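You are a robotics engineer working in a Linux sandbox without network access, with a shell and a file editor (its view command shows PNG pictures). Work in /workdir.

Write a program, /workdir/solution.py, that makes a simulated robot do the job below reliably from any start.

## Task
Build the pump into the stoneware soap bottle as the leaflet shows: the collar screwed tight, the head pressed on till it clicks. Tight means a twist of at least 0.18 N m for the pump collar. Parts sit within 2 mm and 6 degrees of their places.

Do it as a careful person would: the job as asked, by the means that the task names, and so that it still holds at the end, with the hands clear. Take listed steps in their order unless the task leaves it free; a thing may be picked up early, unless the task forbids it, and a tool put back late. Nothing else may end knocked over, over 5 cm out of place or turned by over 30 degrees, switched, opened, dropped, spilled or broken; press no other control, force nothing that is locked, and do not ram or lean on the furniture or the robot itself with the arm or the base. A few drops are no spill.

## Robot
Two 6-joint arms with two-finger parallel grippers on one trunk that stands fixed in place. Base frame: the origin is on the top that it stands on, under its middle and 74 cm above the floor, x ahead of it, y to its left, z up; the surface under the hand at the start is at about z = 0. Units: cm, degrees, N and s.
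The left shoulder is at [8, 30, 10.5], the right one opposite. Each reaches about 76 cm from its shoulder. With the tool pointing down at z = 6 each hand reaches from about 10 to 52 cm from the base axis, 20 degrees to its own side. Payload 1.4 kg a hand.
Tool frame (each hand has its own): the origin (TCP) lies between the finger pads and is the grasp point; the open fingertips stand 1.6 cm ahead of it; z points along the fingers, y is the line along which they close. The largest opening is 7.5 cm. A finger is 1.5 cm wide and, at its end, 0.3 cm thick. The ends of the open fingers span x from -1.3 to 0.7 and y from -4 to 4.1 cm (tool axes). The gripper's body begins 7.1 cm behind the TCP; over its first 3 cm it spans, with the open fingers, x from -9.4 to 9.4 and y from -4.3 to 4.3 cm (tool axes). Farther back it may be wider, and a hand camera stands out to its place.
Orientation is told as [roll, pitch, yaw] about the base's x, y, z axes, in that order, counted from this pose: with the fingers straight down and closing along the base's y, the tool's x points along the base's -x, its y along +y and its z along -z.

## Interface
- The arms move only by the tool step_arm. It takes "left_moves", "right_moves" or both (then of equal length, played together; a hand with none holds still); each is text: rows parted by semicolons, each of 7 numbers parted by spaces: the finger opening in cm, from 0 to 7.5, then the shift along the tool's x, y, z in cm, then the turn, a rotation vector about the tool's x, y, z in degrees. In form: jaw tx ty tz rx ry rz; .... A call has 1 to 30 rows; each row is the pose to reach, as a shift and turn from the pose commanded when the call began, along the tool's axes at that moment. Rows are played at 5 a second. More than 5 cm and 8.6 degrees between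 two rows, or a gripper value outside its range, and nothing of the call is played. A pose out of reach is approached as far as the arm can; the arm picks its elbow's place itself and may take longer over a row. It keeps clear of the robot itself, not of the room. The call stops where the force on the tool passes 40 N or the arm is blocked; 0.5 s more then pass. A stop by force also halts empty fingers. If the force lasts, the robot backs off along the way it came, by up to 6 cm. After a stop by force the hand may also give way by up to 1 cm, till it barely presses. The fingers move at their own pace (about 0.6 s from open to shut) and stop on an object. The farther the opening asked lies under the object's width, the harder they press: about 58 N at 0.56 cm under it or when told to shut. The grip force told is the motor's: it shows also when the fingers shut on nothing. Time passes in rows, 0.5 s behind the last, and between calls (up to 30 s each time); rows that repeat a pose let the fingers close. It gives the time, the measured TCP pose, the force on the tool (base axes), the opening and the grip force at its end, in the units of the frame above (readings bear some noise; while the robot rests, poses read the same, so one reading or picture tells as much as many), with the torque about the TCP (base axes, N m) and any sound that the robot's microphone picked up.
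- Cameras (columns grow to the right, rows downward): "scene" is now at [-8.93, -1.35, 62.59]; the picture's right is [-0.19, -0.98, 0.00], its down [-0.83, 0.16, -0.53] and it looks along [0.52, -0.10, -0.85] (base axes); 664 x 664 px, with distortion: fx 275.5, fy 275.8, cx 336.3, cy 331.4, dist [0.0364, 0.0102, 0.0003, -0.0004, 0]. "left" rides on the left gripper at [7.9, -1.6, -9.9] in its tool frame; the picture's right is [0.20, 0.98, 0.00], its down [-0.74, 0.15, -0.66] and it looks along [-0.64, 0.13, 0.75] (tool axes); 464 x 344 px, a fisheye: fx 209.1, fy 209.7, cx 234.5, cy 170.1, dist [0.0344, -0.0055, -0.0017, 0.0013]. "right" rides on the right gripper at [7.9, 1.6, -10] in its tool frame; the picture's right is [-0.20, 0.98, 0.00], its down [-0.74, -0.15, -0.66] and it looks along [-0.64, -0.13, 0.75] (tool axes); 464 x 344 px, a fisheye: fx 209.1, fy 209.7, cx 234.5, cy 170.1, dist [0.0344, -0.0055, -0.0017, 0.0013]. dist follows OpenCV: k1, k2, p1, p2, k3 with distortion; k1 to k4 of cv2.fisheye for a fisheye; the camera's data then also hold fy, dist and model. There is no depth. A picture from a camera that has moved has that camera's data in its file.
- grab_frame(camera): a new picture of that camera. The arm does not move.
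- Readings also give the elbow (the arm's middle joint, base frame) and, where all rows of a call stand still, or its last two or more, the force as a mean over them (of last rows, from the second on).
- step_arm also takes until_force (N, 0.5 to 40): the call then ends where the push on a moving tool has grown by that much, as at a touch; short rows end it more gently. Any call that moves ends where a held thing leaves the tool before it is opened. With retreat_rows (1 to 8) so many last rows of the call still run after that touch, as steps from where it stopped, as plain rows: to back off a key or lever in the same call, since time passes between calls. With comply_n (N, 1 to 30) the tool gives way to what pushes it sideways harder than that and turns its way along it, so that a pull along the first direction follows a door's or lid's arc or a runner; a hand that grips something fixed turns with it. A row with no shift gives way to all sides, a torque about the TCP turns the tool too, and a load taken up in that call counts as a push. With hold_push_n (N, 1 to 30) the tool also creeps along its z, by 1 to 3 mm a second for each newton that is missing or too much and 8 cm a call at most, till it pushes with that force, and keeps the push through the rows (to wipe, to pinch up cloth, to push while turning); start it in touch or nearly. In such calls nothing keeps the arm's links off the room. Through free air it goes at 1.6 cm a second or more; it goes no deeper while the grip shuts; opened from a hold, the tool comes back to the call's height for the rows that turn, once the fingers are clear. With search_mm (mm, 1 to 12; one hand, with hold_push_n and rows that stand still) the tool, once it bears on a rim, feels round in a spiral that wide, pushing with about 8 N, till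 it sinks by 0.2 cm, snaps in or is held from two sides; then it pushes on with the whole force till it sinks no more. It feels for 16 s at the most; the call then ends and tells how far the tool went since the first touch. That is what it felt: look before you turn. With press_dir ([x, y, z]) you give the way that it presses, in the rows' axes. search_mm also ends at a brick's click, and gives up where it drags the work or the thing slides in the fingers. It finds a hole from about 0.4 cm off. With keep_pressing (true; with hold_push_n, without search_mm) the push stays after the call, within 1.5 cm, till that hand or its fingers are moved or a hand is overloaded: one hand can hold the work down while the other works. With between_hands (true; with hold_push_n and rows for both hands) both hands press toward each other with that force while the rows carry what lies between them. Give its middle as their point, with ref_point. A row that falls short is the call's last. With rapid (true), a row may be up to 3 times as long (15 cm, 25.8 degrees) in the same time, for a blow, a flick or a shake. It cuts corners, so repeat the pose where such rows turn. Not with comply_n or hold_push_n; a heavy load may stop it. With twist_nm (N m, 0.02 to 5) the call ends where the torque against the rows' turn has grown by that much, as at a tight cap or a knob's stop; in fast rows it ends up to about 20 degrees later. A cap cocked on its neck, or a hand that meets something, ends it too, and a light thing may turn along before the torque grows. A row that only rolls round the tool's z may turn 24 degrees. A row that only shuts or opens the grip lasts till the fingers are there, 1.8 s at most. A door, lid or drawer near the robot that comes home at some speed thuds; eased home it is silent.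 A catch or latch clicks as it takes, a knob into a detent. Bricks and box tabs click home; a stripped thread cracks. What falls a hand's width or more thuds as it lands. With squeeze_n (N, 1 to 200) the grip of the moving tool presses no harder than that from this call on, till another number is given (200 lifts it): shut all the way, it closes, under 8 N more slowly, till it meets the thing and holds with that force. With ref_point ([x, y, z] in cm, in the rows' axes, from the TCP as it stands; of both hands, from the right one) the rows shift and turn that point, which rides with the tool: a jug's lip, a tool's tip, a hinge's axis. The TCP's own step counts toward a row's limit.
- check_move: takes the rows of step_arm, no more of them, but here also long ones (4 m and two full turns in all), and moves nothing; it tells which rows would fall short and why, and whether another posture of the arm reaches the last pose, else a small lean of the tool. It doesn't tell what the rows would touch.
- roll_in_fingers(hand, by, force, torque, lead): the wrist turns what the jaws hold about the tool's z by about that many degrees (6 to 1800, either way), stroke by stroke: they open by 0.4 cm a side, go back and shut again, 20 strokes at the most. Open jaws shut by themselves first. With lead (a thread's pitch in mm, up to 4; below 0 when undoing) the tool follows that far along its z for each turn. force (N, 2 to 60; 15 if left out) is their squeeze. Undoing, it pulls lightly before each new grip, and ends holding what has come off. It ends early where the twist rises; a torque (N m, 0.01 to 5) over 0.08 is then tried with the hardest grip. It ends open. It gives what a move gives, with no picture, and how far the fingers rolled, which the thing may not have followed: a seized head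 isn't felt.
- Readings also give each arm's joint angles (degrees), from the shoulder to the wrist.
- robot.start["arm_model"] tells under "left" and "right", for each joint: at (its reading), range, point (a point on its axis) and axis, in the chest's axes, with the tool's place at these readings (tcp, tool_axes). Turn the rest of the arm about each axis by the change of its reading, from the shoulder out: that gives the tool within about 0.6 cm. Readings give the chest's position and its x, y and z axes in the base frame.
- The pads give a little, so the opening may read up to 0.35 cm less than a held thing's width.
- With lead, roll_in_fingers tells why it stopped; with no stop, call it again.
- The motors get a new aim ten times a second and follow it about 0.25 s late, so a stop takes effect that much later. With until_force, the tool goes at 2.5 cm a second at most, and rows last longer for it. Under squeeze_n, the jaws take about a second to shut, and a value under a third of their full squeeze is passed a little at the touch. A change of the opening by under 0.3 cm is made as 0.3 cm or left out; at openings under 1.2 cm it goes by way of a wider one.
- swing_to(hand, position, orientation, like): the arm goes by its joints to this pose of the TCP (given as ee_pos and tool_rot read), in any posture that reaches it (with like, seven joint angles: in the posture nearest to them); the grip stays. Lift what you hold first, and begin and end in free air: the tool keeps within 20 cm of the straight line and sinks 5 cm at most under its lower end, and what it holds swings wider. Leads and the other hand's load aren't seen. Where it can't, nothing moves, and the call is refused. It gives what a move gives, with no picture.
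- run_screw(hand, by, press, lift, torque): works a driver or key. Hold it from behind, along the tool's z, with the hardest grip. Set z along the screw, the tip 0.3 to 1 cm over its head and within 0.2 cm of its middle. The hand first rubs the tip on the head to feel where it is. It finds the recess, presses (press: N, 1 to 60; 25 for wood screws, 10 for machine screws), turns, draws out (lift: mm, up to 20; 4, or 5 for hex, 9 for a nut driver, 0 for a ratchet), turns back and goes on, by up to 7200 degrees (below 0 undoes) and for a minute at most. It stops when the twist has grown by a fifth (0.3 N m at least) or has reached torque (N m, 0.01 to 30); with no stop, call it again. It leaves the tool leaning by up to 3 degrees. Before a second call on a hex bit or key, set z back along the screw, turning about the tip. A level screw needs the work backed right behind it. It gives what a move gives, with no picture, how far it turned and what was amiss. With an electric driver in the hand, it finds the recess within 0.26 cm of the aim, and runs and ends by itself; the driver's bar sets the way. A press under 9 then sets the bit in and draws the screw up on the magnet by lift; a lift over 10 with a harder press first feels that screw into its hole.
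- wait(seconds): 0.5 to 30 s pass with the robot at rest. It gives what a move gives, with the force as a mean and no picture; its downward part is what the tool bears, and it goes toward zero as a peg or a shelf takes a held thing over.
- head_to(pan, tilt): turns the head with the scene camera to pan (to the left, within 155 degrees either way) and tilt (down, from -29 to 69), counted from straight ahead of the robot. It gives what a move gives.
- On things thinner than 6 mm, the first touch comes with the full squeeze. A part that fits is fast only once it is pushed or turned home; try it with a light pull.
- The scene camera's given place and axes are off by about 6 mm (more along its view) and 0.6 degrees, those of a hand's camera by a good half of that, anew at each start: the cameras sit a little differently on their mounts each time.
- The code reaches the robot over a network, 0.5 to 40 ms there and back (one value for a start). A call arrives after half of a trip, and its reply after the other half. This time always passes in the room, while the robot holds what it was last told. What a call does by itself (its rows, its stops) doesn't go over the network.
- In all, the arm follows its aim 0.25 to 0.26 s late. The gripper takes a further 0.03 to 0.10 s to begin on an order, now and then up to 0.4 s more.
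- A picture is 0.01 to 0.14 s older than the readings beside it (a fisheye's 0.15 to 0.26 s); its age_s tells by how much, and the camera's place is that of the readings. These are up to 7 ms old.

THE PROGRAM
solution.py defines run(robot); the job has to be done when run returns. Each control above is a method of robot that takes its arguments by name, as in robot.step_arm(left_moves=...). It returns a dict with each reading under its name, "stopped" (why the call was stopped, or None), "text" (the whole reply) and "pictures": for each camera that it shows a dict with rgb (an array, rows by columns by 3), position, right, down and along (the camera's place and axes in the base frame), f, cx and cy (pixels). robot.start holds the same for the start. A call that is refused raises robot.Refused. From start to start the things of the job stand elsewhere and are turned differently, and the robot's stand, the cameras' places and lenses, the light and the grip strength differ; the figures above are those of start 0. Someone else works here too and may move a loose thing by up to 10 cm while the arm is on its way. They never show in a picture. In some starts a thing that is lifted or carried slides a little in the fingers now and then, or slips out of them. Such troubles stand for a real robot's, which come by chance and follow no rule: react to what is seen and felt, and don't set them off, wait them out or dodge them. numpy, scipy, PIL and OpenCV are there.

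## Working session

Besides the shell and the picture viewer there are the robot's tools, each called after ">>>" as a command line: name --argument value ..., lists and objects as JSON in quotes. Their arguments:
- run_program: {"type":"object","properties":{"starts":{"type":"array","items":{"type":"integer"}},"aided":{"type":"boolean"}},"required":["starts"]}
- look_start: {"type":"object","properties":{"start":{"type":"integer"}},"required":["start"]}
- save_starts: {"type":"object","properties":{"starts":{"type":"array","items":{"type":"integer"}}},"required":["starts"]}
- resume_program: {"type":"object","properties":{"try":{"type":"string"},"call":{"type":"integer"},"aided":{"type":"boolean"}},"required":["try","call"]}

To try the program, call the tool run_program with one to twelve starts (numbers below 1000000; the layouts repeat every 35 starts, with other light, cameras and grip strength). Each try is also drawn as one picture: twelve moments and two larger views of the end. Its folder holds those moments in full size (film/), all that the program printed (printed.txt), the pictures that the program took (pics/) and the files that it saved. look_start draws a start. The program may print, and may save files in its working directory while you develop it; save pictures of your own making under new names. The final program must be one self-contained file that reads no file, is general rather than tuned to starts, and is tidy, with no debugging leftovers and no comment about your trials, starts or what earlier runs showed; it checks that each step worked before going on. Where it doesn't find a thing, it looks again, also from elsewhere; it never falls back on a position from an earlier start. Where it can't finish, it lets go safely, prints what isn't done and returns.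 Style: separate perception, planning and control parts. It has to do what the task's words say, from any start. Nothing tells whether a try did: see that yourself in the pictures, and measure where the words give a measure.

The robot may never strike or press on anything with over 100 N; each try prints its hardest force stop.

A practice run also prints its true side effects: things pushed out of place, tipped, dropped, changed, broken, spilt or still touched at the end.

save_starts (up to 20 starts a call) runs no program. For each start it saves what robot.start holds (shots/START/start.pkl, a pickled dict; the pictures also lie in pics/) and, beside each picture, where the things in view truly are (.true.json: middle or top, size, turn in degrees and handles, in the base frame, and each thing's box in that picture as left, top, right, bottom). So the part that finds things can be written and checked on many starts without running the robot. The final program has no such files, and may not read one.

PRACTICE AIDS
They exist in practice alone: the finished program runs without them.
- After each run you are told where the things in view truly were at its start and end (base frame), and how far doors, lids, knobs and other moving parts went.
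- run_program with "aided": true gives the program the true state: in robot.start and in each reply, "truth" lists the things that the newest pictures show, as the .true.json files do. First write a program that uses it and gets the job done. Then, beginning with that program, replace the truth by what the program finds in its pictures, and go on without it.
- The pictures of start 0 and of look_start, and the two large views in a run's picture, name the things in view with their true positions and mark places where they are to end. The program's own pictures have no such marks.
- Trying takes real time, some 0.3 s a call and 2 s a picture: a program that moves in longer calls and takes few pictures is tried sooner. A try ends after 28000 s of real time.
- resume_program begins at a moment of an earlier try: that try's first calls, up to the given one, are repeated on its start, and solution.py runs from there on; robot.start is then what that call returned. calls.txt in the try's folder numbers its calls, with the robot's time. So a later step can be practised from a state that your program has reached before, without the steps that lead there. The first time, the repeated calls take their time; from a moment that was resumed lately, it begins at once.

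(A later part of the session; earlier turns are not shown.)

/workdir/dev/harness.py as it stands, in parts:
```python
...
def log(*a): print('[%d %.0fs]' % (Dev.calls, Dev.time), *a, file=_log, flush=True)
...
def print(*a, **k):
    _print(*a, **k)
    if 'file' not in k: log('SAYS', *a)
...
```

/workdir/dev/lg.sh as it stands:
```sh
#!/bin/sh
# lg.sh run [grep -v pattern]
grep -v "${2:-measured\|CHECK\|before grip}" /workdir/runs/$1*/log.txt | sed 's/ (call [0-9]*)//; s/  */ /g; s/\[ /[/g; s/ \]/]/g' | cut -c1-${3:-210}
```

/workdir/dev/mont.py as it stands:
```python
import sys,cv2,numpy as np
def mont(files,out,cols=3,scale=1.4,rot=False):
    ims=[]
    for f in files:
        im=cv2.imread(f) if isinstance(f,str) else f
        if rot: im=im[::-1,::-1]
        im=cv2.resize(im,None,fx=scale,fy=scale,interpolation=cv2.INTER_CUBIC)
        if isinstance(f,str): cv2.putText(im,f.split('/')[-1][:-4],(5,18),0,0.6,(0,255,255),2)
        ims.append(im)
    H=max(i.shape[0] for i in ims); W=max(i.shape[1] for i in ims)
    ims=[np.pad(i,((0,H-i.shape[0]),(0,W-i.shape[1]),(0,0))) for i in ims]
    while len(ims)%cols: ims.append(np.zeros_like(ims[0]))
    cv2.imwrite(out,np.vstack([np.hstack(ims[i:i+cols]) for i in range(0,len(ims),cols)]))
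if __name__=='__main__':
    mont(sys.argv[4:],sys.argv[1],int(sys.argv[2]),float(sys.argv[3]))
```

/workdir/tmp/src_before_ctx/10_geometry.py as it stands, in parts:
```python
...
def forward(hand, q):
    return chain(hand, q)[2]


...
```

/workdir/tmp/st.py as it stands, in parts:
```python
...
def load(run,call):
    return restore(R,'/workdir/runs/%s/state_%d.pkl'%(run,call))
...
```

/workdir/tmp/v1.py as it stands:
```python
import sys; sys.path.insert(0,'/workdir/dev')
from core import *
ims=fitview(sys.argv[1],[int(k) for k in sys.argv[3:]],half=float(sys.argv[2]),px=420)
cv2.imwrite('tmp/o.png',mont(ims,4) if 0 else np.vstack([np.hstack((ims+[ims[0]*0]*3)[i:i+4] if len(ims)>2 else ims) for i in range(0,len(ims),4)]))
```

>>> run_program --starts '[1,4,5,6,9,10,11,14,17,26,27,28]' --aided true

```text
start 1: the program ran to its end; ended at 925 s after 574 calls; force stops 0; side effects: none; picture: runs/025_start1/film.png
truly, at the start (base frame, cm): stoneware bottle middle [30.0, 2.7, 6.4], turned -34.0 degrees; neck gasket middle [22.9, 7.9, 2.3], turned -90.0 degrees; pump barrel middle [22.5, 18.9, 2.2], turned -87.0 degrees; valve ball middle [22.3, -7.6, 2.9], turned -90.0 degrees; pump spring middle [38.3, 16.6, 2.3], turned -81.0 degrees; pump piston middle [22.3, -0.7, 3.0], turned 64.0 degrees; pump collar middle [26.4, -22.0, 1.5], turned -12.0 degrees; pump head middle [14.1, 10.1, 2.3], turned -48.0 degrees; soap pump leaflet middle [59.4, 7.7, 13.3], turned -93.0 degrees; blue work board middle [28.3, 0.3, 2.4], turned -90.0 degrees; salts carton middle [49.5, 60.5, 1.0], turned -175.0 degrees; nail brush middle [61.0, 60.5, 1.1], turned 170.0 degrees; lavender soap middle [49.0, 68.5, 1.1], turned 175.0 degrees
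truly, at the end (base frame, cm): stoneware bottle middle [30.0, 2.7, 6.4], turned -36.0 degrees; pump piston middle [29.9, 2.6, 13.4], turned -19.0 degrees; pump collar middle [30.0, 2.7, 11.9], turned 57.0 degrees; pump head middle [30.8, 1.3, 15.3], turned 32.0 degrees; blue work board middle [28.3, 0.3, 2.4], turned -90.0 degrees; soap pump leaflet middle [59.4, 7.7, 13.3], turned -93.0 degrees; salts carton middle [49.5, 60.5, 1.0], turned -175.0 degrees
the collar is not where it was seen
The pump is built.

start 4: the program ran to its end; ended at 1044 s after 639 calls; force stops 0; side effects: none; picture: runs/025_start4/film.png
truly, at the start (base frame, cm): stoneware bottle middle [37.9, -3.1, 6.4], turned 82.0 degrees; neck gasket middle [26.1, 7.0, 2.3], turned -83.0 degrees; pump barrel middle [43.1, -11.0, 2.2], turned -165.0 degrees; valve ball middle [27.3, -8.4, 2.9], turned -83.0 degrees; pump spring middle [29.0, 15.9, 2.3], turned 54.0 degrees; pump piston middle [30.8, -6.8, 3.0], turned 15.0 degrees; pump collar middle [27.4, -18.7, 2.7], turned 35.0 degrees; pump head middle [43.6, 8.0, 2.3], turned -22.0 degrees; blue work board middle [32.4, 0.2, 2.4], turned -83.0 degrees; salts carton middle [54.5, 55.5, 1.0], turned -175.0 degrees; soap pump leaflet middle [61.7, 2.4, 13.3], turned -94.0 degrees; lavender soap middle [54.0, 63.5, 1.1], turned 175.0 degrees; nail brush middle [66.0, 55.5, 1.1], turned 170.0 degrees; gift box leaflet middle [35.1, 70.0, 13.3], turned 90.0 degrees; upper deck middle [18.5, 65.0, 1.0], turned -90.0 degrees; boat funnel middle [9.5, 58.5, 2.2], turned -90.0 degrees
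truly, at the end (base frame, cm): stoneware bottle middle [38.0, -2.9, 6.4], turned 76.0 degrees; pump piston middle [38.0, -2.9, 13.4], turned -59.0 degrees; pump collar middle [38.0, -2.9, 11.9], turned -9.0 degrees; pump head middle [36.6, -2.2, 15.4], turned -118.0 degrees; blue work board middle [32.4, 0.2, 2.4], turned -83.0 degrees; upper deck middle [18.5, 65.0, 1.0], turned -90.0 degrees; gift box leaflet middle [35.1, 70.0, 13.3], turned 90.0 degrees; salts carton middle [54.5, 55.5, 1.0], turned -175.0 degrees
the head is not where it was seen
The pump is built.

start 5: the program ran to its end; ended at 985 s after 573 calls; force stops 0; side effects: none; picture: runs/025_start5/film.png
truly, at the start (base frame, cm): stoneware bottle middle [30.3, 5.2, 6.4], turned -104.0 degrees; neck gasket middle [22.6, 10.4, 2.3], turned -94.0 degrees; pump barrel middle [17.4, -9.1, 2.2], turned -166.0 degrees; valve ball middle [21.0, -5.0, 2.9], turned -94.0 degrees; pump spring middle [37.0, -1.5, 2.3], turned 66.0 degrees; pump piston middle [27.3, 12.8, 3.0], turned -168.0 degrees; pump collar middle [40.4, -11.3, 2.7], turned -171.0 degrees; pump head middle [41.8, 5.9, 2.3], turned 7.0 degrees; soap pump leaflet middle [59.9, 9.0, 13.3], turned -90.0 degrees; blue work board middle [27.5, 2.5, 2.4], turned -94.0 degrees; salts carton middle [49.5, 65.5, 1.0], turned -175.0 degrees; nail brush middle [61.0, 65.5, 1.1], turned 170.0 degrees
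truly, at the end (base frame, cm): stoneware bottle middle [30.5, 5.2, 6.4], turned -108.0 degrees; pump piston middle [30.5, 5.2, 13.4], turned 83.0 degrees; pump collar middle [30.5, 5.2, 11.9], turned -153.0 degrees; pump head middle [30.5, 3.7, 15.3], turned 0.0 degrees; blue work board middle [27.5, 2.5, 2.4], turned -94.0 degrees; soap pump leaflet middle [59.9, 9.0, 13.3], turned -90.0 degrees
The pump is built.

start 6: the program ran to its end; ended at 1192 s after 780 calls; force stops 0; side effects: none; picture: runs/025_start6/film.png
truly, at the start (base frame, cm): stoneware bottle middle [39.9, 3.7, 6.4], turned 167.0 degrees; neck gasket middle [25.2, 4.0, 2.3], turned -82.0 degrees; pump barrel middle [34.2, -19.6, 2.3], turned 23.0 degrees; valve ball middle [26.8, -11.4, 2.9], turned -82.0 degrees; pump spring middle [37.2, 15.0, 2.3], turned 34.0 degrees; pump piston middle [30.2, -9.6, 3.0], turned -31.0 degrees; pump collar middle [27.9, 15.1, 2.7], turned 129.0 degrees; pump head middle [25.6, -24.1, 2.3], turned 61.0 degrees; soap pump leaflet middle [59.9, -11.4, 13.3], turned -91.0 degrees; salts carton middle [54.5, 50.5, 1.0], turned -175.0 degrees; blue work board middle [31.6, -2.7, 2.4], turned -82.0 degrees; lavender soap middle [54.0, 58.5, 1.1], turned 175.0 degrees; nail brush middle [66.0, 50.5, 1.1], turned 170.0 degrees; gift box leaflet middle [35.1, 65.0, 13.3], turned 90.0 degrees; upper deck middle [18.5, 60.0, 1.0], turned -90.0 degrees; boat funnel middle [9.5, 53.5, 2.2], turned -90.0 degrees
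truly, at the end (base frame, cm): stoneware bottle middle [40.1, 3.9, 6.4], turned 161.0 degrees; pump piston middle [40.1, 3.9, 13.4], turned -26.0 degrees; pump collar middle [40.1, 3.9, 11.9], turned 68.0 degrees; pump head middle [40.9, 2.5, 15.3], turned 28.0 degrees; blue work board middle [31.7, -2.7, 2.4], turned -82.0 degrees; upper deck middle [18.5, 60.0, 1.0], turned -90.0 degrees; gift box leaflet middle [35.1, 65.0, 13.3], turned 90.0 degrees; salts carton middle [54.5, 50.5, 1.0], turned -175.0 degrees; soap pump leaflet middle [59.9, -11.4, 13.3], turned -91.0 degrees; lavender soap middle [54.0, 58.5, 1.1], turned 175.0 degrees
the spring does not go in
the head is not where it was seen
The pump is built.

start 9: the program ran to its end; ended at 1065 s after 647 calls; force stops 0; side effects: none; picture: runs/025_start9/film.png
truly, at the start (base frame, cm): stoneware bottle middle [35.0, -5.8, 6.4], turned 69.0 degrees; neck gasket middle [22.3, 2.4, 2.3], turned -92.0 degrees; pump barrel middle [27.0, -23.7, 2.2], turned -176.0 degrees; valve ball middle [21.2, -13.1, 2.9], turned -92.0 degrees; pump spring middle [16.6, 4.1, 2.3], turned -49.0 degrees; pump piston middle [26.1, 1.5, 3.0], turned -109.0 degrees; pump collar middle [20.1, -7.2, 2.7], turned 82.0 degrees; pump head middle [34.9, -30.3, 1.1], turned 95.0 degrees; salts carton middle [49.5, 50.5, 1.0], turned -175.0 degrees; soap pump leaflet middle [57.5, -10.3, 13.3], turned -80.0 degrees; blue work board middle [27.5, -5.3, 2.4], turned -92.0 degrees; nail brush middle [61.0, 50.5, 1.1], turned 170.0 degrees; lavender soap middle [49.0, 58.5, 1.1], turned 175.0 degrees; gift box leaflet middle [30.1, 65.0, 13.3], turned 90.0 degrees; balm tin middle [60.5, 58.5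, 1.0], turned 90.0 degrees; teal gift box inner wall middle [56.0, 67.9, 0.2], turned to -0.0 degrees (shut 90.0, open 0.0)
truly, at the end (base frame, cm): stoneware bottle middle [35.0, -5.7, 6.4], turned 67.0 degrees; pump piston middle [35.1, -5.7, 13.4], turned 145.0 degrees; pump collar middle [35.0, -5.7, 11.9], turned 102.0 degrees; pump head middle [35.4, -4.1, 15.3], turned 168.0 degrees; blue work board middle [27.5, -5.3, 2.4], turned -92.0 degrees; salts carton middle [49.5, 50.5, 1.0], turned -175.0 degrees; gift box leaflet middle [30.1, 65.0, 13.3], turned 90.0 degrees; soap pump leaflet middle [57.5, -10.3, 13.3], turned -80.0 degrees; lavender soap middle [49.0, 58.5, 1.1], turned 175.0 degrees; nail brush middle [61.0, 50.5, 1.1], turned 170.0 degrees
truly, parts that move: teal gift box inner wall turns from 90 (shut) to 0 (open) degrees: -0 at the start, -0 to -0 on the way, -0 at the end
the spring is not where it was seen
The pump is built.

start 10: the simulator could not run this start; take another

start 11: the program ran to its end; ended at 1103 s after 670 calls; force stops 0; side effects: none; picture: runs/025_start11/film.png
truly, at the start (base frame, cm): stoneware bottle middle [35.6, -7.2, 6.4], turned 96.0 degrees; neck gasket middle [21.6, 0.5, 2.3], turned -93.0 degrees; pump barrel middle [14.4, -1.0, 2.2], turned 132.0 degrees; valve ball middle [20.6, -15.0, 2.9], turned -92.0 degrees; pump spring middle [16.2, 8.8, 2.3], turned -44.0 degrees; pump piston middle [26.5, -15.8, 3.0], turned -82.0 degrees; pump collar middle [13.5, 2.0, 2.7], turned -56.0 degrees; pump head middle [20.3, -6.7, 2.3], turned 66.0 degrees; salts carton middle [49.5, 50.5, 1.0], turned -175.0 degrees; blue work board middle [26.8, -7.2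, 2.4], turned -92.0 degrees; soap pump leaflet middle [58.1, -5.6, 13.3], turned -94.0 degrees; nail brush middle [61.0, 50.5, 1.1], turned 170.0 degrees; lavender soap middle [49.0, 58.5, 1.1], turned 175.0 degrees; gift box leaflet middle [30.1, 65.0, 13.3], turned 90.0 degrees; balm tin middle [60.5, 58.5, 1.0], turned 90.0 degrees; upper deck middle [13.5, 60.0, 1.0], turned -90.0 degrees
truly, at the end (base frame, cm): stoneware bottle middle [35.6, -7.0, 6.4], turned 94.0 degrees; pump piston middle [35.6, -7.0, 13.4], turned -75.0 degrees; pump collar middle [35.6, -7.0, 11.9], turned -96.0 degrees; pump head middle [34.0, -6.9, 15.3], turned -94.0 degrees; blue work board middle [26.8, -7.2, 2.4], turned -92.0 degrees; salts carton middle [49.5, 50.5, 1.0], turned -175.0 degrees; gift box leaflet middle [30.1, 65.0, 13.3], turned 90.0 degrees; upper deck middle [13.5, 60.0, 1.0], turned -90.0 degrees; lavender soap middle [49.0, 58.5, 1.1], turned 175.0 degrees; soap pump leaflet middle [58.1, -5.6, 13.3], turned -94.0 degrees; nail brush middle [61.0, 50.5, 1.1], turned 170.0 degrees
the right arm finds no way
the right arm finds no way
The pump is built.

start 14: the program ran to its end; ended at 909 s after 471 calls; force stops 0; side effects: none; picture: runs/025_start14/film.png
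truly, at the start (base frame, cm): stoneware bottle middle [41.0, 12.0, 6.4], turned 63.0 degrees; neck gasket middle [28.2, 15.5, 2.3], turned -93.0 degrees; pump barrel middle [40.8, -4.2, 2.2], turned -149.0 degrees; pump spring middle [20.1, 0.3, 2.3], turned -94.0 degrees; pump piston middle [28.1, 7.2, 3.0], turned -170.0 degrees; pump collar middle [45.1, -6.7, 2.7], turned -72.0 degrees; pump head middle [20.7, -11.2, 2.3], turned -35.0 degrees; blue work board middle [33.3, 7.8, 2.4], turned -93.0 degrees; soap pump leaflet middle [64.7, 0.9, 13.3], turned -85.0 degrees; salts carton middle [54.5, 65.5, 1.0], turned -175.0 degrees
truly, at the end (base frame, cm): stoneware bottle middle [41.0, 12.0, 6.4], turned 63.0 degrees; neck gasket middle [40.7, 13.2, 11.4], turned 91.0 degrees; pump barrel middle [40.8, -4.2, 2.2], turned -149.0 degrees; valve ball middle [26.9, 0.0, 2.9], turned -93.0 degrees; pump spring middle [20.1, 0.3, 2.3], turned -94.0 degrees; pump piston middle [28.1, 7.2, 3.0], turned -170.0 degrees; pump collar middle [45.1, -6.7, 2.7], turned -72.0 degrees; pump head middle [20.7, -11.2, 2.3], turned -35.0 degrees; blue work board middle [33.3, 7.8, 2.4], turned -93.0 degrees
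the gasket is not to be seen in its place
the gasket is not where it was seen
the gasket is not where it was seen
the gasket is not to be seen in its place
the gasket is not where it was seen
the gasket is not to be seen in its place
the gasket is not to be seen in its place
the gasket is not to be seen in its place
the gasket is not to be seen in its place
the gasket is not to be seen in its place
the gasket is not to be seen in its place
the gasket is not to be seen in its place
the gasket is not to be seen in its place
the gasket is not to be seen in its place
the gasket is not to be seen in its place
the gasket could not be fitted
Not done: gasket, barrel, ball, spring, piston, collar, head

start 17: the program ran to its end; ended at 985 s after 590 calls; force stops 0; side effects: none; picture: runs/025_start17/film.png
truly, at the start (base frame, cm): stoneware bottle middle [36.9, 3.8, 6.4], turned 9.0 degrees; neck gasket middle [28.9, 8.0, 2.3], turned -96.0 degrees; pump barrel middle [18.2, 4.3, 1.5], turned 138.0 degrees; valve ball middle [26.7, -7.4, 2.9], turned -96.0 degrees; pump spring middle [42.6, -1.5, 2.3], turned -124.0 degrees; pump piston middle [29.6, -4.8, 3.0], turned 25.0 degrees; pump collar middle [44.5, -10.8, 2.7], turned -150.0 degrees; pump head middle [21.7, -8.0, 2.3], turned -97.0 degrees; blue work board middle [33.5, 0.0, 2.4], turned -96.0 degrees; salts carton middle [54.5, 55.5, 1.0], turned -175.0 degrees; soap pump leaflet middle [62.3, -3.8, 13.3], turned -89.0 degrees; lavender soap middle [54.0, 63.5, 1.1], turned 175.0 degrees; nail brush middle [66.0, 55.5, 1.1], turned 170.0 degrees; gift box leaflet middle [35.1, 70.0, 13.3], turned 90.0 degrees; upper deck middle [18.5, 65.0, 1.0], turned -90.0 degrees; boat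 funnel middle [9.5, 58.5, 2.2], turned -90.0 degrees
truly, at the end (base frame, cm): stoneware bottle middle [36.8, 3.9, 6.4], turned 6.0 degrees; pump piston middle [36.8, 3.8, 13.4], turned 6.0 degrees; pump collar middle [36.8, 3.9, 11.9], turned -117.0 degrees; pump head middle [36.8, 5.4, 15.3], turned -180.0 degrees; blue work board middle [33.5, 0.0, 2.4], turned -96.0 degrees; upper deck middle [18.5, 65.0, 1.0], turned -90.0 degrees; salts carton middle [54.5, 55.5, 1.0], turned -175.0 degrees; gift box leaflet middle [35.1, 70.0, 13.3], turned 90.0 degrees
The pump is built.

start 26: the program ran to its end; ended at 1111 s after 723 calls; force stops 0; side effects: none; picture: runs/025_start26/film.png
truly, at the start (base frame, cm): stoneware bottle middle [35.7, 4.3, 6.4], turned -89.0 degrees; neck gasket middle [22.3, 8.5, 2.3], turned -92.0 degrees; pump barrel middle [38.6, 12.1, 2.2], turned 133.0 degrees; pump spring middle [41.1, 0.9, 2.3], turned -61.0 degrees; pump piston middle [30.2, -6.5, 3.0], turned -171.0 degrees; pump collar middle [14.6, -9.7, 2.7], turned -56.0 degrees; pump head middle [18.3, -0.3, 2.3], turned -45.0 degrees; blue work board middle [27.6, 0.8, 2.4], turned -92.0 degrees; salts carton middle [49.5, 60.5, 1.0], turned -175.0 degrees; soap pump leaflet middle [60.5, 0.3, 13.3], turned -94.0 degrees; nail brush middle [61.0, 60.5, 1.1], turned 170.0 degrees; lavender soap middle [49.0, 68.5, 1.1], turned 175.0 degrees
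truly, at the end (base frame, cm): stoneware bottle middle [35.7, 4.5, 6.4], turned -94.0 degrees; pump piston middle [35.7, 4.5, 13.4], turned 86.0 degrees; pump collar middle [35.7, 4.5, 11.9], turned 163.0 degrees; pump head middle [34.4, 5.2, 15.3], turned -120.0 degrees; blue work board middle [27.6, 0.8, 2.4], turned -92.0 degrees; salts carton middle [49.5, 60.5, 1.0], turned -175.0 degrees; upper deck middle [13.5, 70.0, 1.0], turned -90.0 degrees
the spring can't be lined up with the bottle
The pump is built.

start 27: the program ran to its end; ended at 985 s after 598 calls; force stops 0; side effects: none; picture: runs/025_start27/film.png
truly, at the start (base frame, cm): stoneware bottle middle [38.2, -10.7, 6.4], turned 167.0 degrees; neck gasket middle [26.3, -2.5, 2.3], turned -93.0 degrees; pump barrel middle [20.1, -4.3, 2.3], turned 57.0 degrees; valve ball middle [25.0, -18.0, 2.9], turned -93.0 degrees; pump spring middle [40.8, -1.7, 2.3], turned -131.0 degrees; pump piston middle [31.5, -9.9, 3.0], turned 24.0 degrees; pump collar middle [21.0, 7.2, 2.7], turned -20.0 degrees; pump head middle [29.7, -26.8, 2.3], turned 3.0 degrees; soap pump leaflet middle [61.4, -18.3, 13.3], turned -91.0 degrees; blue work board middle [31.4, -10.3, 2.4], turned -93.0 degrees; salts carton middle [54.5, 45.5, 1.0], turned -175.0 degrees; lavender soap middle [54.0, 53.5, 1.1], turned 175.0 degrees; gift box leaflet middle [35.1, 60.0, 13.3], turned 90.0 degrees; upper deck middle [18.5, 55.0, 1.0], turned -90.0 degrees; balm tin middle [65.5, 53.5, 1.0], turned 90.0 degrees; boat funnel middle [9.5, 48.5, 2.2], turned -90.0 degrees
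truly, at the end (base frame, cm): stoneware bottle middle [38.4, -10.7, 6.4], turned 164.0 degrees; pump piston middle [38.4, -10.7, 13.4], turned 99.0 degrees; pump collar middle [38.4, -10.7, 11.9], turned -103.0 degrees; pump head middle [36.8, -10.8, 15.3], turned -89.0 degrees; blue work board middle [31.4, -10.3, 2.4], turned -93.0 degrees; upper deck middle [18.5, 55.0, 1.0], turned -90.0 degrees; gift box leaflet middle [35.1, 60.0, 13.3], turned 90.0 degrees; salts carton middle [54.5, 45.5, 1.0], turned -175.0 degrees; soap pump leaflet middle [61.4, -18.3, 13.3], turned -91.0 degrees; lavender soap middle [54.0, 53.5, 1.1], turned 175.0 degrees
The pump is built.

start 28: the program ran to its end; ended at 1008 s after 618 calls; force stops 0; side effects: none; picture: runs/025_start28/film.png
truly, at the start (base frame, cm): stoneware bottle middle [37.7, 3.6, 6.4], turned -97.0 degrees; neck gasket middle [27.1, 11.5, 2.3], turned -83.0 degrees; pump barrel middle [25.4, 25.7, 1.5], turned 66.0 degrees; pump spring middle [16.9, 16.8, 1.1], turned 67.0 degrees; pump piston middle [31.2, -1.3, 3.0], turned 147.0 degrees; pump collar middle [46.4, 10.9, 2.7], turned 174.0 degrees; pump head middle [38.6, -8.6, 2.3], turned 123.0 degrees; blue work board middle [33.5, 4.7, 2.4], turned -83.0 degrees; soap pump leaflet middle [62.4, 4.9, 13.3], turned -94.0 degrees; salts carton middle [54.5, 60.5, 1.0], turned -175.0 degrees; nail brush middle [66.0, 60.5, 1.1], turned 170.0 degrees; lavender soap middle [54.0, 68.5, 1.1], turned 175.0 degrees
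truly, at the end (base frame, cm): stoneware bottle middle [37.7, 3.8, 6.4], turned -102.0 degrees; pump piston middle [37.8, 3.8, 13.4], turned -162.0 degrees; pump collar middle [37.7, 3.8, 11.9], turned -135.0 degrees; pump head middle [39.3, 3.3, 15.3], turned 74.0 degrees; blue work board middle [33.5, 4.7, 2.4], turned -83.0 degrees; soap pump leaflet middle [62.4, 4.9, 13.3], turned -94.0 degrees; upper deck middle [18.5, 70.0, 1.0], turned -90.0 degrees
the barrel is not where it was seen
The pump is built.
```

```bash
cd /workdir; sh dev/lg.sh 025_start14 "fill\|rival\|tighten turn\|stroke\|END" 200 | grep -A32 "CHECKPOINT gasket" | sed 's/bottle \[.*//; s/| bottle \([^ ]*\) [^|]*|/|b \1|/' | cut -c1-170
```

```text
[37 64s] CHECKPOINT gasket 37
[40 78s] measured #0 pics [26] | gasket 0.67/114 t0.2 err [-0.06 0.13 -0.05]
[40 78s] WAY gasket cost 0.2 left 0 lean 15 open 4.22 cpu 21
[44 85s] measured #1 pics [28] | gasket 0.82/107 t0.4 err [-0.05 0.12 -0.06]
[46 88s] before grip gasket pad off [0.05 -0.03 -0.08] gap 4.23 q [-33. 2. 33. 53. 14. -78.] lag [-0.08 0.64 0.07 -0.53 0.7 -0.09]
[47 91s] gripped gasket pad off [0.08 0.03 -0.13] gap 2.91 q [-33. 2. 33. 53. 14. -78.] lag [-0.18 0.5 0.1 -0.54 0.7 -0.1]
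[54 106s] measured #2 pics [31] | bottle 0.87/219 t0.0 err [0.05 0.07 0.]
[59 112s] measured #3 pics [33, 34] |b 0.90/414| gasket 0.73/166 t1.2 err [-0.02 0.01 0.03] T2
[63 115s] measured #4 pics [35, 36] |b 0.88/417| gasket 0.65/173 t0.3 err [0.07 0.07 0.04]
[63 115s] gate gasket off [0.02 0.04 -0.1] turn [0.25 0.2 0.] gap 2.88 TRUE gasket origin [0. 0. 11.57] tilt 1 yaw 155.0 
[67 117s] measured #5 pics [37, 38] |b 0.85/369| gasket 0.53/168 t0.5 err [-0.01 0.04 -0.05]
[67 117s] gate gasket off [-0.06 0. -0.05] turn [-0.38 -0.3 -0.] gap 2.88 TRUE gasket origin [0. 0. 10.77] tilt 1 yaw 155.0 
[72 123s] measured #6 pics [39, 40] |b 0.87/360| gasket 0.21/206 t8.7 err [0.35 -1.17 0.62] T64
[75 124s] measured #7 pics [41, 42] |b 0.86/360| gasket 0.21/206 t8.7 err [0.34 -1.18 0.63] T64
[75 124s] askew 0.45
[75 124s] SAYS the gasket is not to be seen in its place
[78 130s] found bottle fit 0.71 at [43.59 -38.13 -0.2] t0 err [2.66 -50.28 -1.4]
[80 135s] found bottle fit 0.72 at [43.88 -38.32 -0.2] t0 err [2.94 -50.46 -1.4]
[82 141s] found gasket fit 0.52 at [17.93 -0.15 1.29] t65 err [-22.57 -13.51 -10.06] T64
[85 147s] SAYS the gasket is not where it was seen
[90 155s] found gasket fit 0.48 at [18.71 21.65 1.35] t71 err [-21.78 8.31 -10.01] T64
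[93 162s] SAYS the gasket is not where it was seen
[98 170s] found gasket NONE
[109 190s] found gasket NONE
[121 214s] found gasket NONE
[123 217s] measured #8 pics [68] |b 0.64/108| gasket 0.11/44 t0.4 err [0.5 -1.08 0.48] T64
[125 218s] measured #9 pics [69] |b 0.62/109| gasket 0.15/44 t0.4 err [0.51 -1.06 0.52] T64
[125 218s] askew None
[125 218s] SAYS the gasket is not to be seen in its place
[128 222s] found gasket NONE
[140 245s] found gasket NONE
[152 271s] found gasket fit 0.43 at [43.35 -6.65 2.63] t84 err [2.86 -19.95 -8.75] T64
[155 277s] SAYS the gasket is not where it was seen
```

```bash
cd /workdir; cat > dev/sum.sh <<'EOF'
#!/bin/sh
# one line a run: dips by part, sayings, real time
for d in /workdir/runs/$1*; do
  printf "%s dips" ${d##*_}; for p in spring piston collar head; do printf " %s" $(grep -c "dipped $p" $d/log.txt); done
  printf " gates %s twist %s " $(grep -c "] gate" $d/log.txt) $(grep "tighten turn" $d/log.txt | tail -1 | sed 's/.*twist \([^ ]*\) holder \([^ ]*\).*/\1\/\2/')
  grep "END TRUE \(gasket\|ball\|spring\|collar\|head\)" $d/log.txt | sed 's/.*origin \[ *[^ ]* *[^ ]* *\([^] ]*\) *\].*/\1/' | tr '\n' ' '
  grep -c "snap" $d/log.txt | tr '\n' ' '; tail -1 $d/log.txt | sed 's/.*real/real/; s/ cpu.*//'
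done
EOF
sh dev/sum.sh 025
```

```text
start1 dips 1 1 1 1 gates 23 twist 0.471/-0.393 10.46 7.6 8.3 9.23 13. 1 real 2938 s
start10 dips 1 1 0 0 gates 19 twist  0 [343 539s] gate collar off [ 0.12 -0.08 -0.29] turn [-0.43  0.25 -0.  ] gap 3.69 TRUE collar origin [ 0.2  -0.1  14.94] tilt 1 yaw 145.0 (call 343) bottle [34.1, -2.6, 6.4] tilt 0 yaw 151.0
start11 dips 1 1 1 1 gates 24 twist 0.435/-0.392 10.46 7.6 8.3 9.23 13. 1 real 3219 s
start14 dips 0 0 0 0 gates 2 twist  10.07 1.7 0. 0.04 -0. 0 real 2324 s
start17 dips 1 1 1 1 gates 22 twist 0.453/-0.371 10.46 7.6 8.3 9.23 13. 1 real 2949 s
start26 dips 2 1 1 1 gates 37 twist 0.422/-0.363 10.46 7.6 8.3 9.23 13. 1 real 3373 s
start27 dips 1 1 1 1 gates 25 twist 0.459/-0.415 10.46 7.6 8.3 9.23 13. 1 real 3030 s
start28 dips 1 2 1 1 gates 27 twist 0.422/-0.435 10.46 7.6 8.3 9.23 13. 1 real 2969 s
start4 dips 1 1 1 1 gates 25 twist 0.442/-0.365 10.46 7.6 8.3 9.23 13.1 1 real 3191 s
start5 dips 1 1 1 1 gates 22 twist 0.467/-0.412 10.46 7.6 8.3 9.23 13. 1 real 3159 s
start6 dips 7 1 1 1 gates 43 twist 0.434/-0.392 10.46 7.6 8.3 9.23 13. 1 real 3311 s
start9 dips 1 1 1 1 gates 25 twist 0.550/-0.491 10.46 7.6 8.3 9.23 13. 1 real 3158 s
```

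```bash
cd /workdir; python3 tmp/v1.py 025_start14 3.2 4 5 6 8; sh dev/lg.sh 025_start14 "xxxx" 200 | grep -c "no way"; python3 - <<'EOF'
import pickle,numpy as np
np.set_printoptions(precision=2,suppress=True,linewidth=200)
T=pickle.load(open('/workdir/runs/025_start14/trace.pkl','rb'))['trace']
import sys; sys.path.insert(0,'/workdir/dev')
from core import *
for c,n,a in T:
    if 63<c<73: print(c,n,forward('left',a['left'][1])[:3,3],forward('left',a['left'][0])[:3,3],a['left'][2],a['left'][4])
EOF
```

```text
0
64 step_arm [40.67 11.92 13.36] [40.59 11.57 13.9 ] [ 2.4 -1.2  2.1] 2.88
65 wait [40.71 11.88 13.36] [40.59 11.57 13.9 ] [ 1.5 -1.7  1. ] 2.88
68 step_arm [40.7  11.87 13.36] [40.59 11.57 13.9 ] [ 2.5 -1.3 -0.5] 3.9
69 step_arm [40.71 11.87 16.85] [40.59 11.54 16.58] [-2.3  1.  -2.5] 3.9
70 wait [40.68 11.87 16.82] [40.59 11.54 16.58] [-1.8  2.  -1.9] 3.9
```

View /workdir/tmp/o.png

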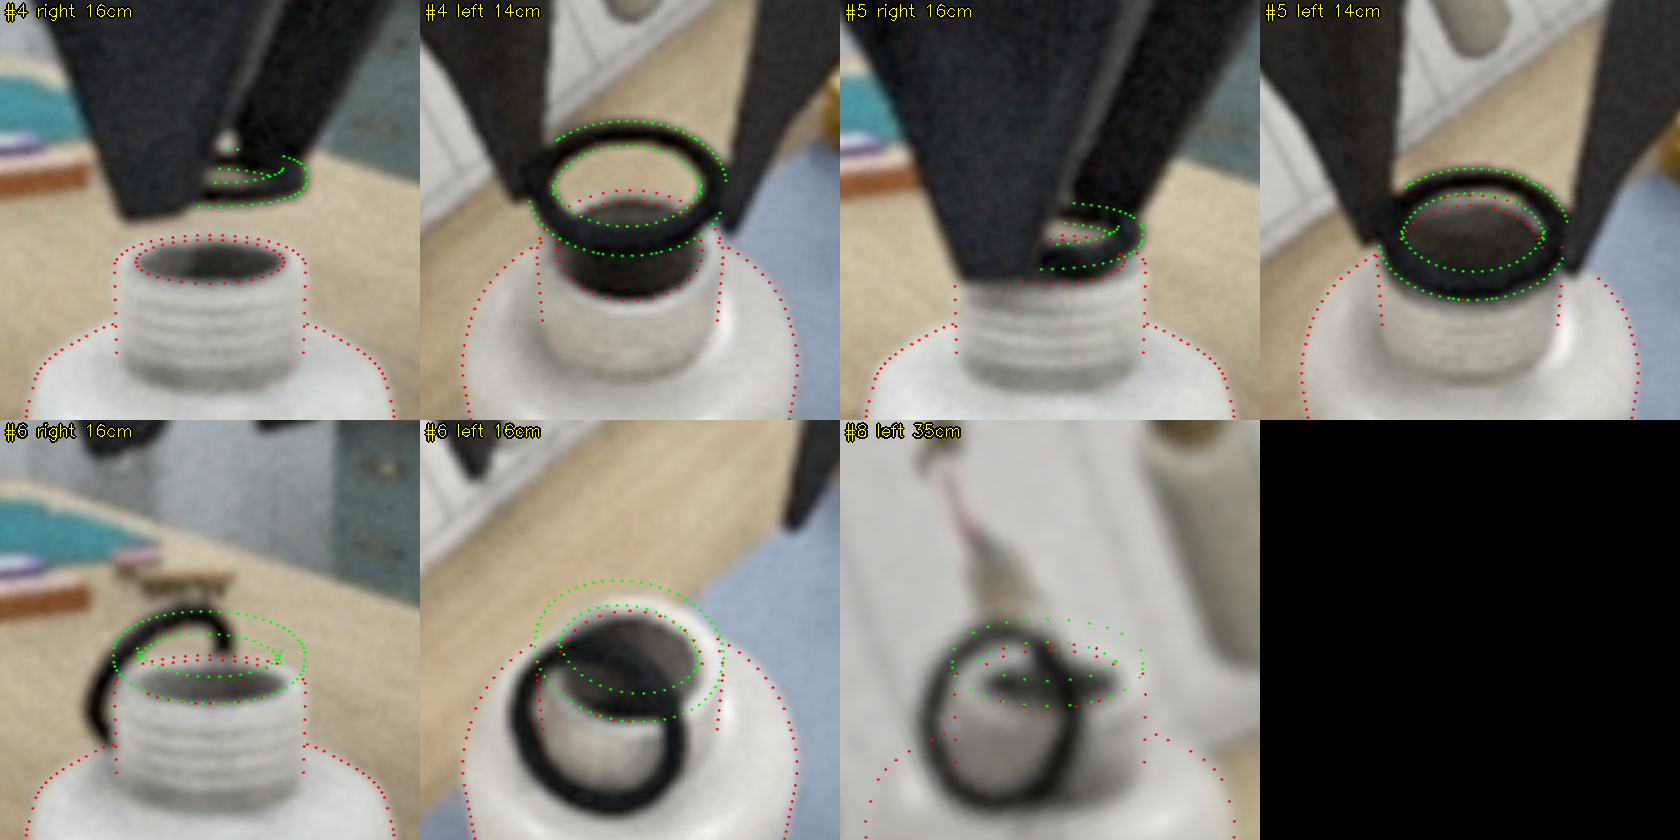

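```bash
cd /workdir; ls; wc -l src/*; cat dev/build.sh; sh dev/sum.sh 025
```

```text
__pycache__
dev
pics
runs
shots
solution.py
src
start0
tmp
   178 src/10_geometry.py
   195 src/20_shapes.py
   253 src/30_vision.py
    93 src/31_kinds.py
   107 src/32_calibration.py
   229 src/34_eyes.py
   449 src/36_finder.py
   175 src/40_planning.py
    36 src/42_survey.py
   284 src/44_grasps.py
   274 src/50_control.py
   533 src/60_work.py
   199 src/70_job.py
  3005 total
#!/bin/sh
cd /workdir && cat src/*.py "$@" > solution.py && python3 -m py_compile solution.py
start1 dips 1 1 1 1 gates 23 twist 0.471/-0.393 10.46 7.6 8.3 9.23 13. 1 real 2938 s
start10 dips 1 1 0 0 gates 19 twist  0 [343 539s] gate collar off [ 0.12 -0.08 -0.29] turn [-0.43  0.25 -0.  ] gap 3.69 TRUE collar origin [ 0.2  -0.1  14.94] tilt 1 yaw 145.0 (call 343) bottle [34.1, -2.6, 6.4] tilt 0 yaw 151.0
start11 dips 1 1 1 1 gates 24 twist 0.435/-0.392 10.46 7.6 8.3 9.23 13. 1 real 3219 s
start14 dips 0 0 0 0 gates 2 twist  10.07 1.7 0. 0.04 -0. 0 real 2324 s
start17 dips 1 1 1 1 gates 22 twist 0.453/-0.371 10.46 7.6 8.3 9.23 13. 1 real 2949 s
start26 dips 2 1 1 1 gates 37 twist 0.422/-0.363 10.46 7.6 8.3 9.23 13. 1 real 3373 s
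start27 dips 1 1 1 1 gates 25 twist 0.459/-0.415 10.46 7.6 8.3 9.23 13. 1 real 3030 s
start28 dips 1 2 1 1 gates 27 twist 0.422/-0.435 10.46 7.6 8.3 9.23 13. 1 real 2969 s
start4 dips 1 1 1 1 gates 25 twist 0.442/-0.365 10.46 7.6 8.3 9.23 13.1 1 real 3191 s
start5 dips 1 1 1 1 gates 22 twist 0.467/-0.412 10.46 7.6 8.3 9.23 13. 1 real 3159 s
start6 dips 7 1 1 1 gates 43 twist 0.434/-0.392 10.46 7.6 8.3 9.23 13. 1 real 3311 s
start9 dips 1 1 1 1 gates 25 twist 0.550/-0.491 10.46 7.6 8.3 9.23 13. 1 real 3158 s
```

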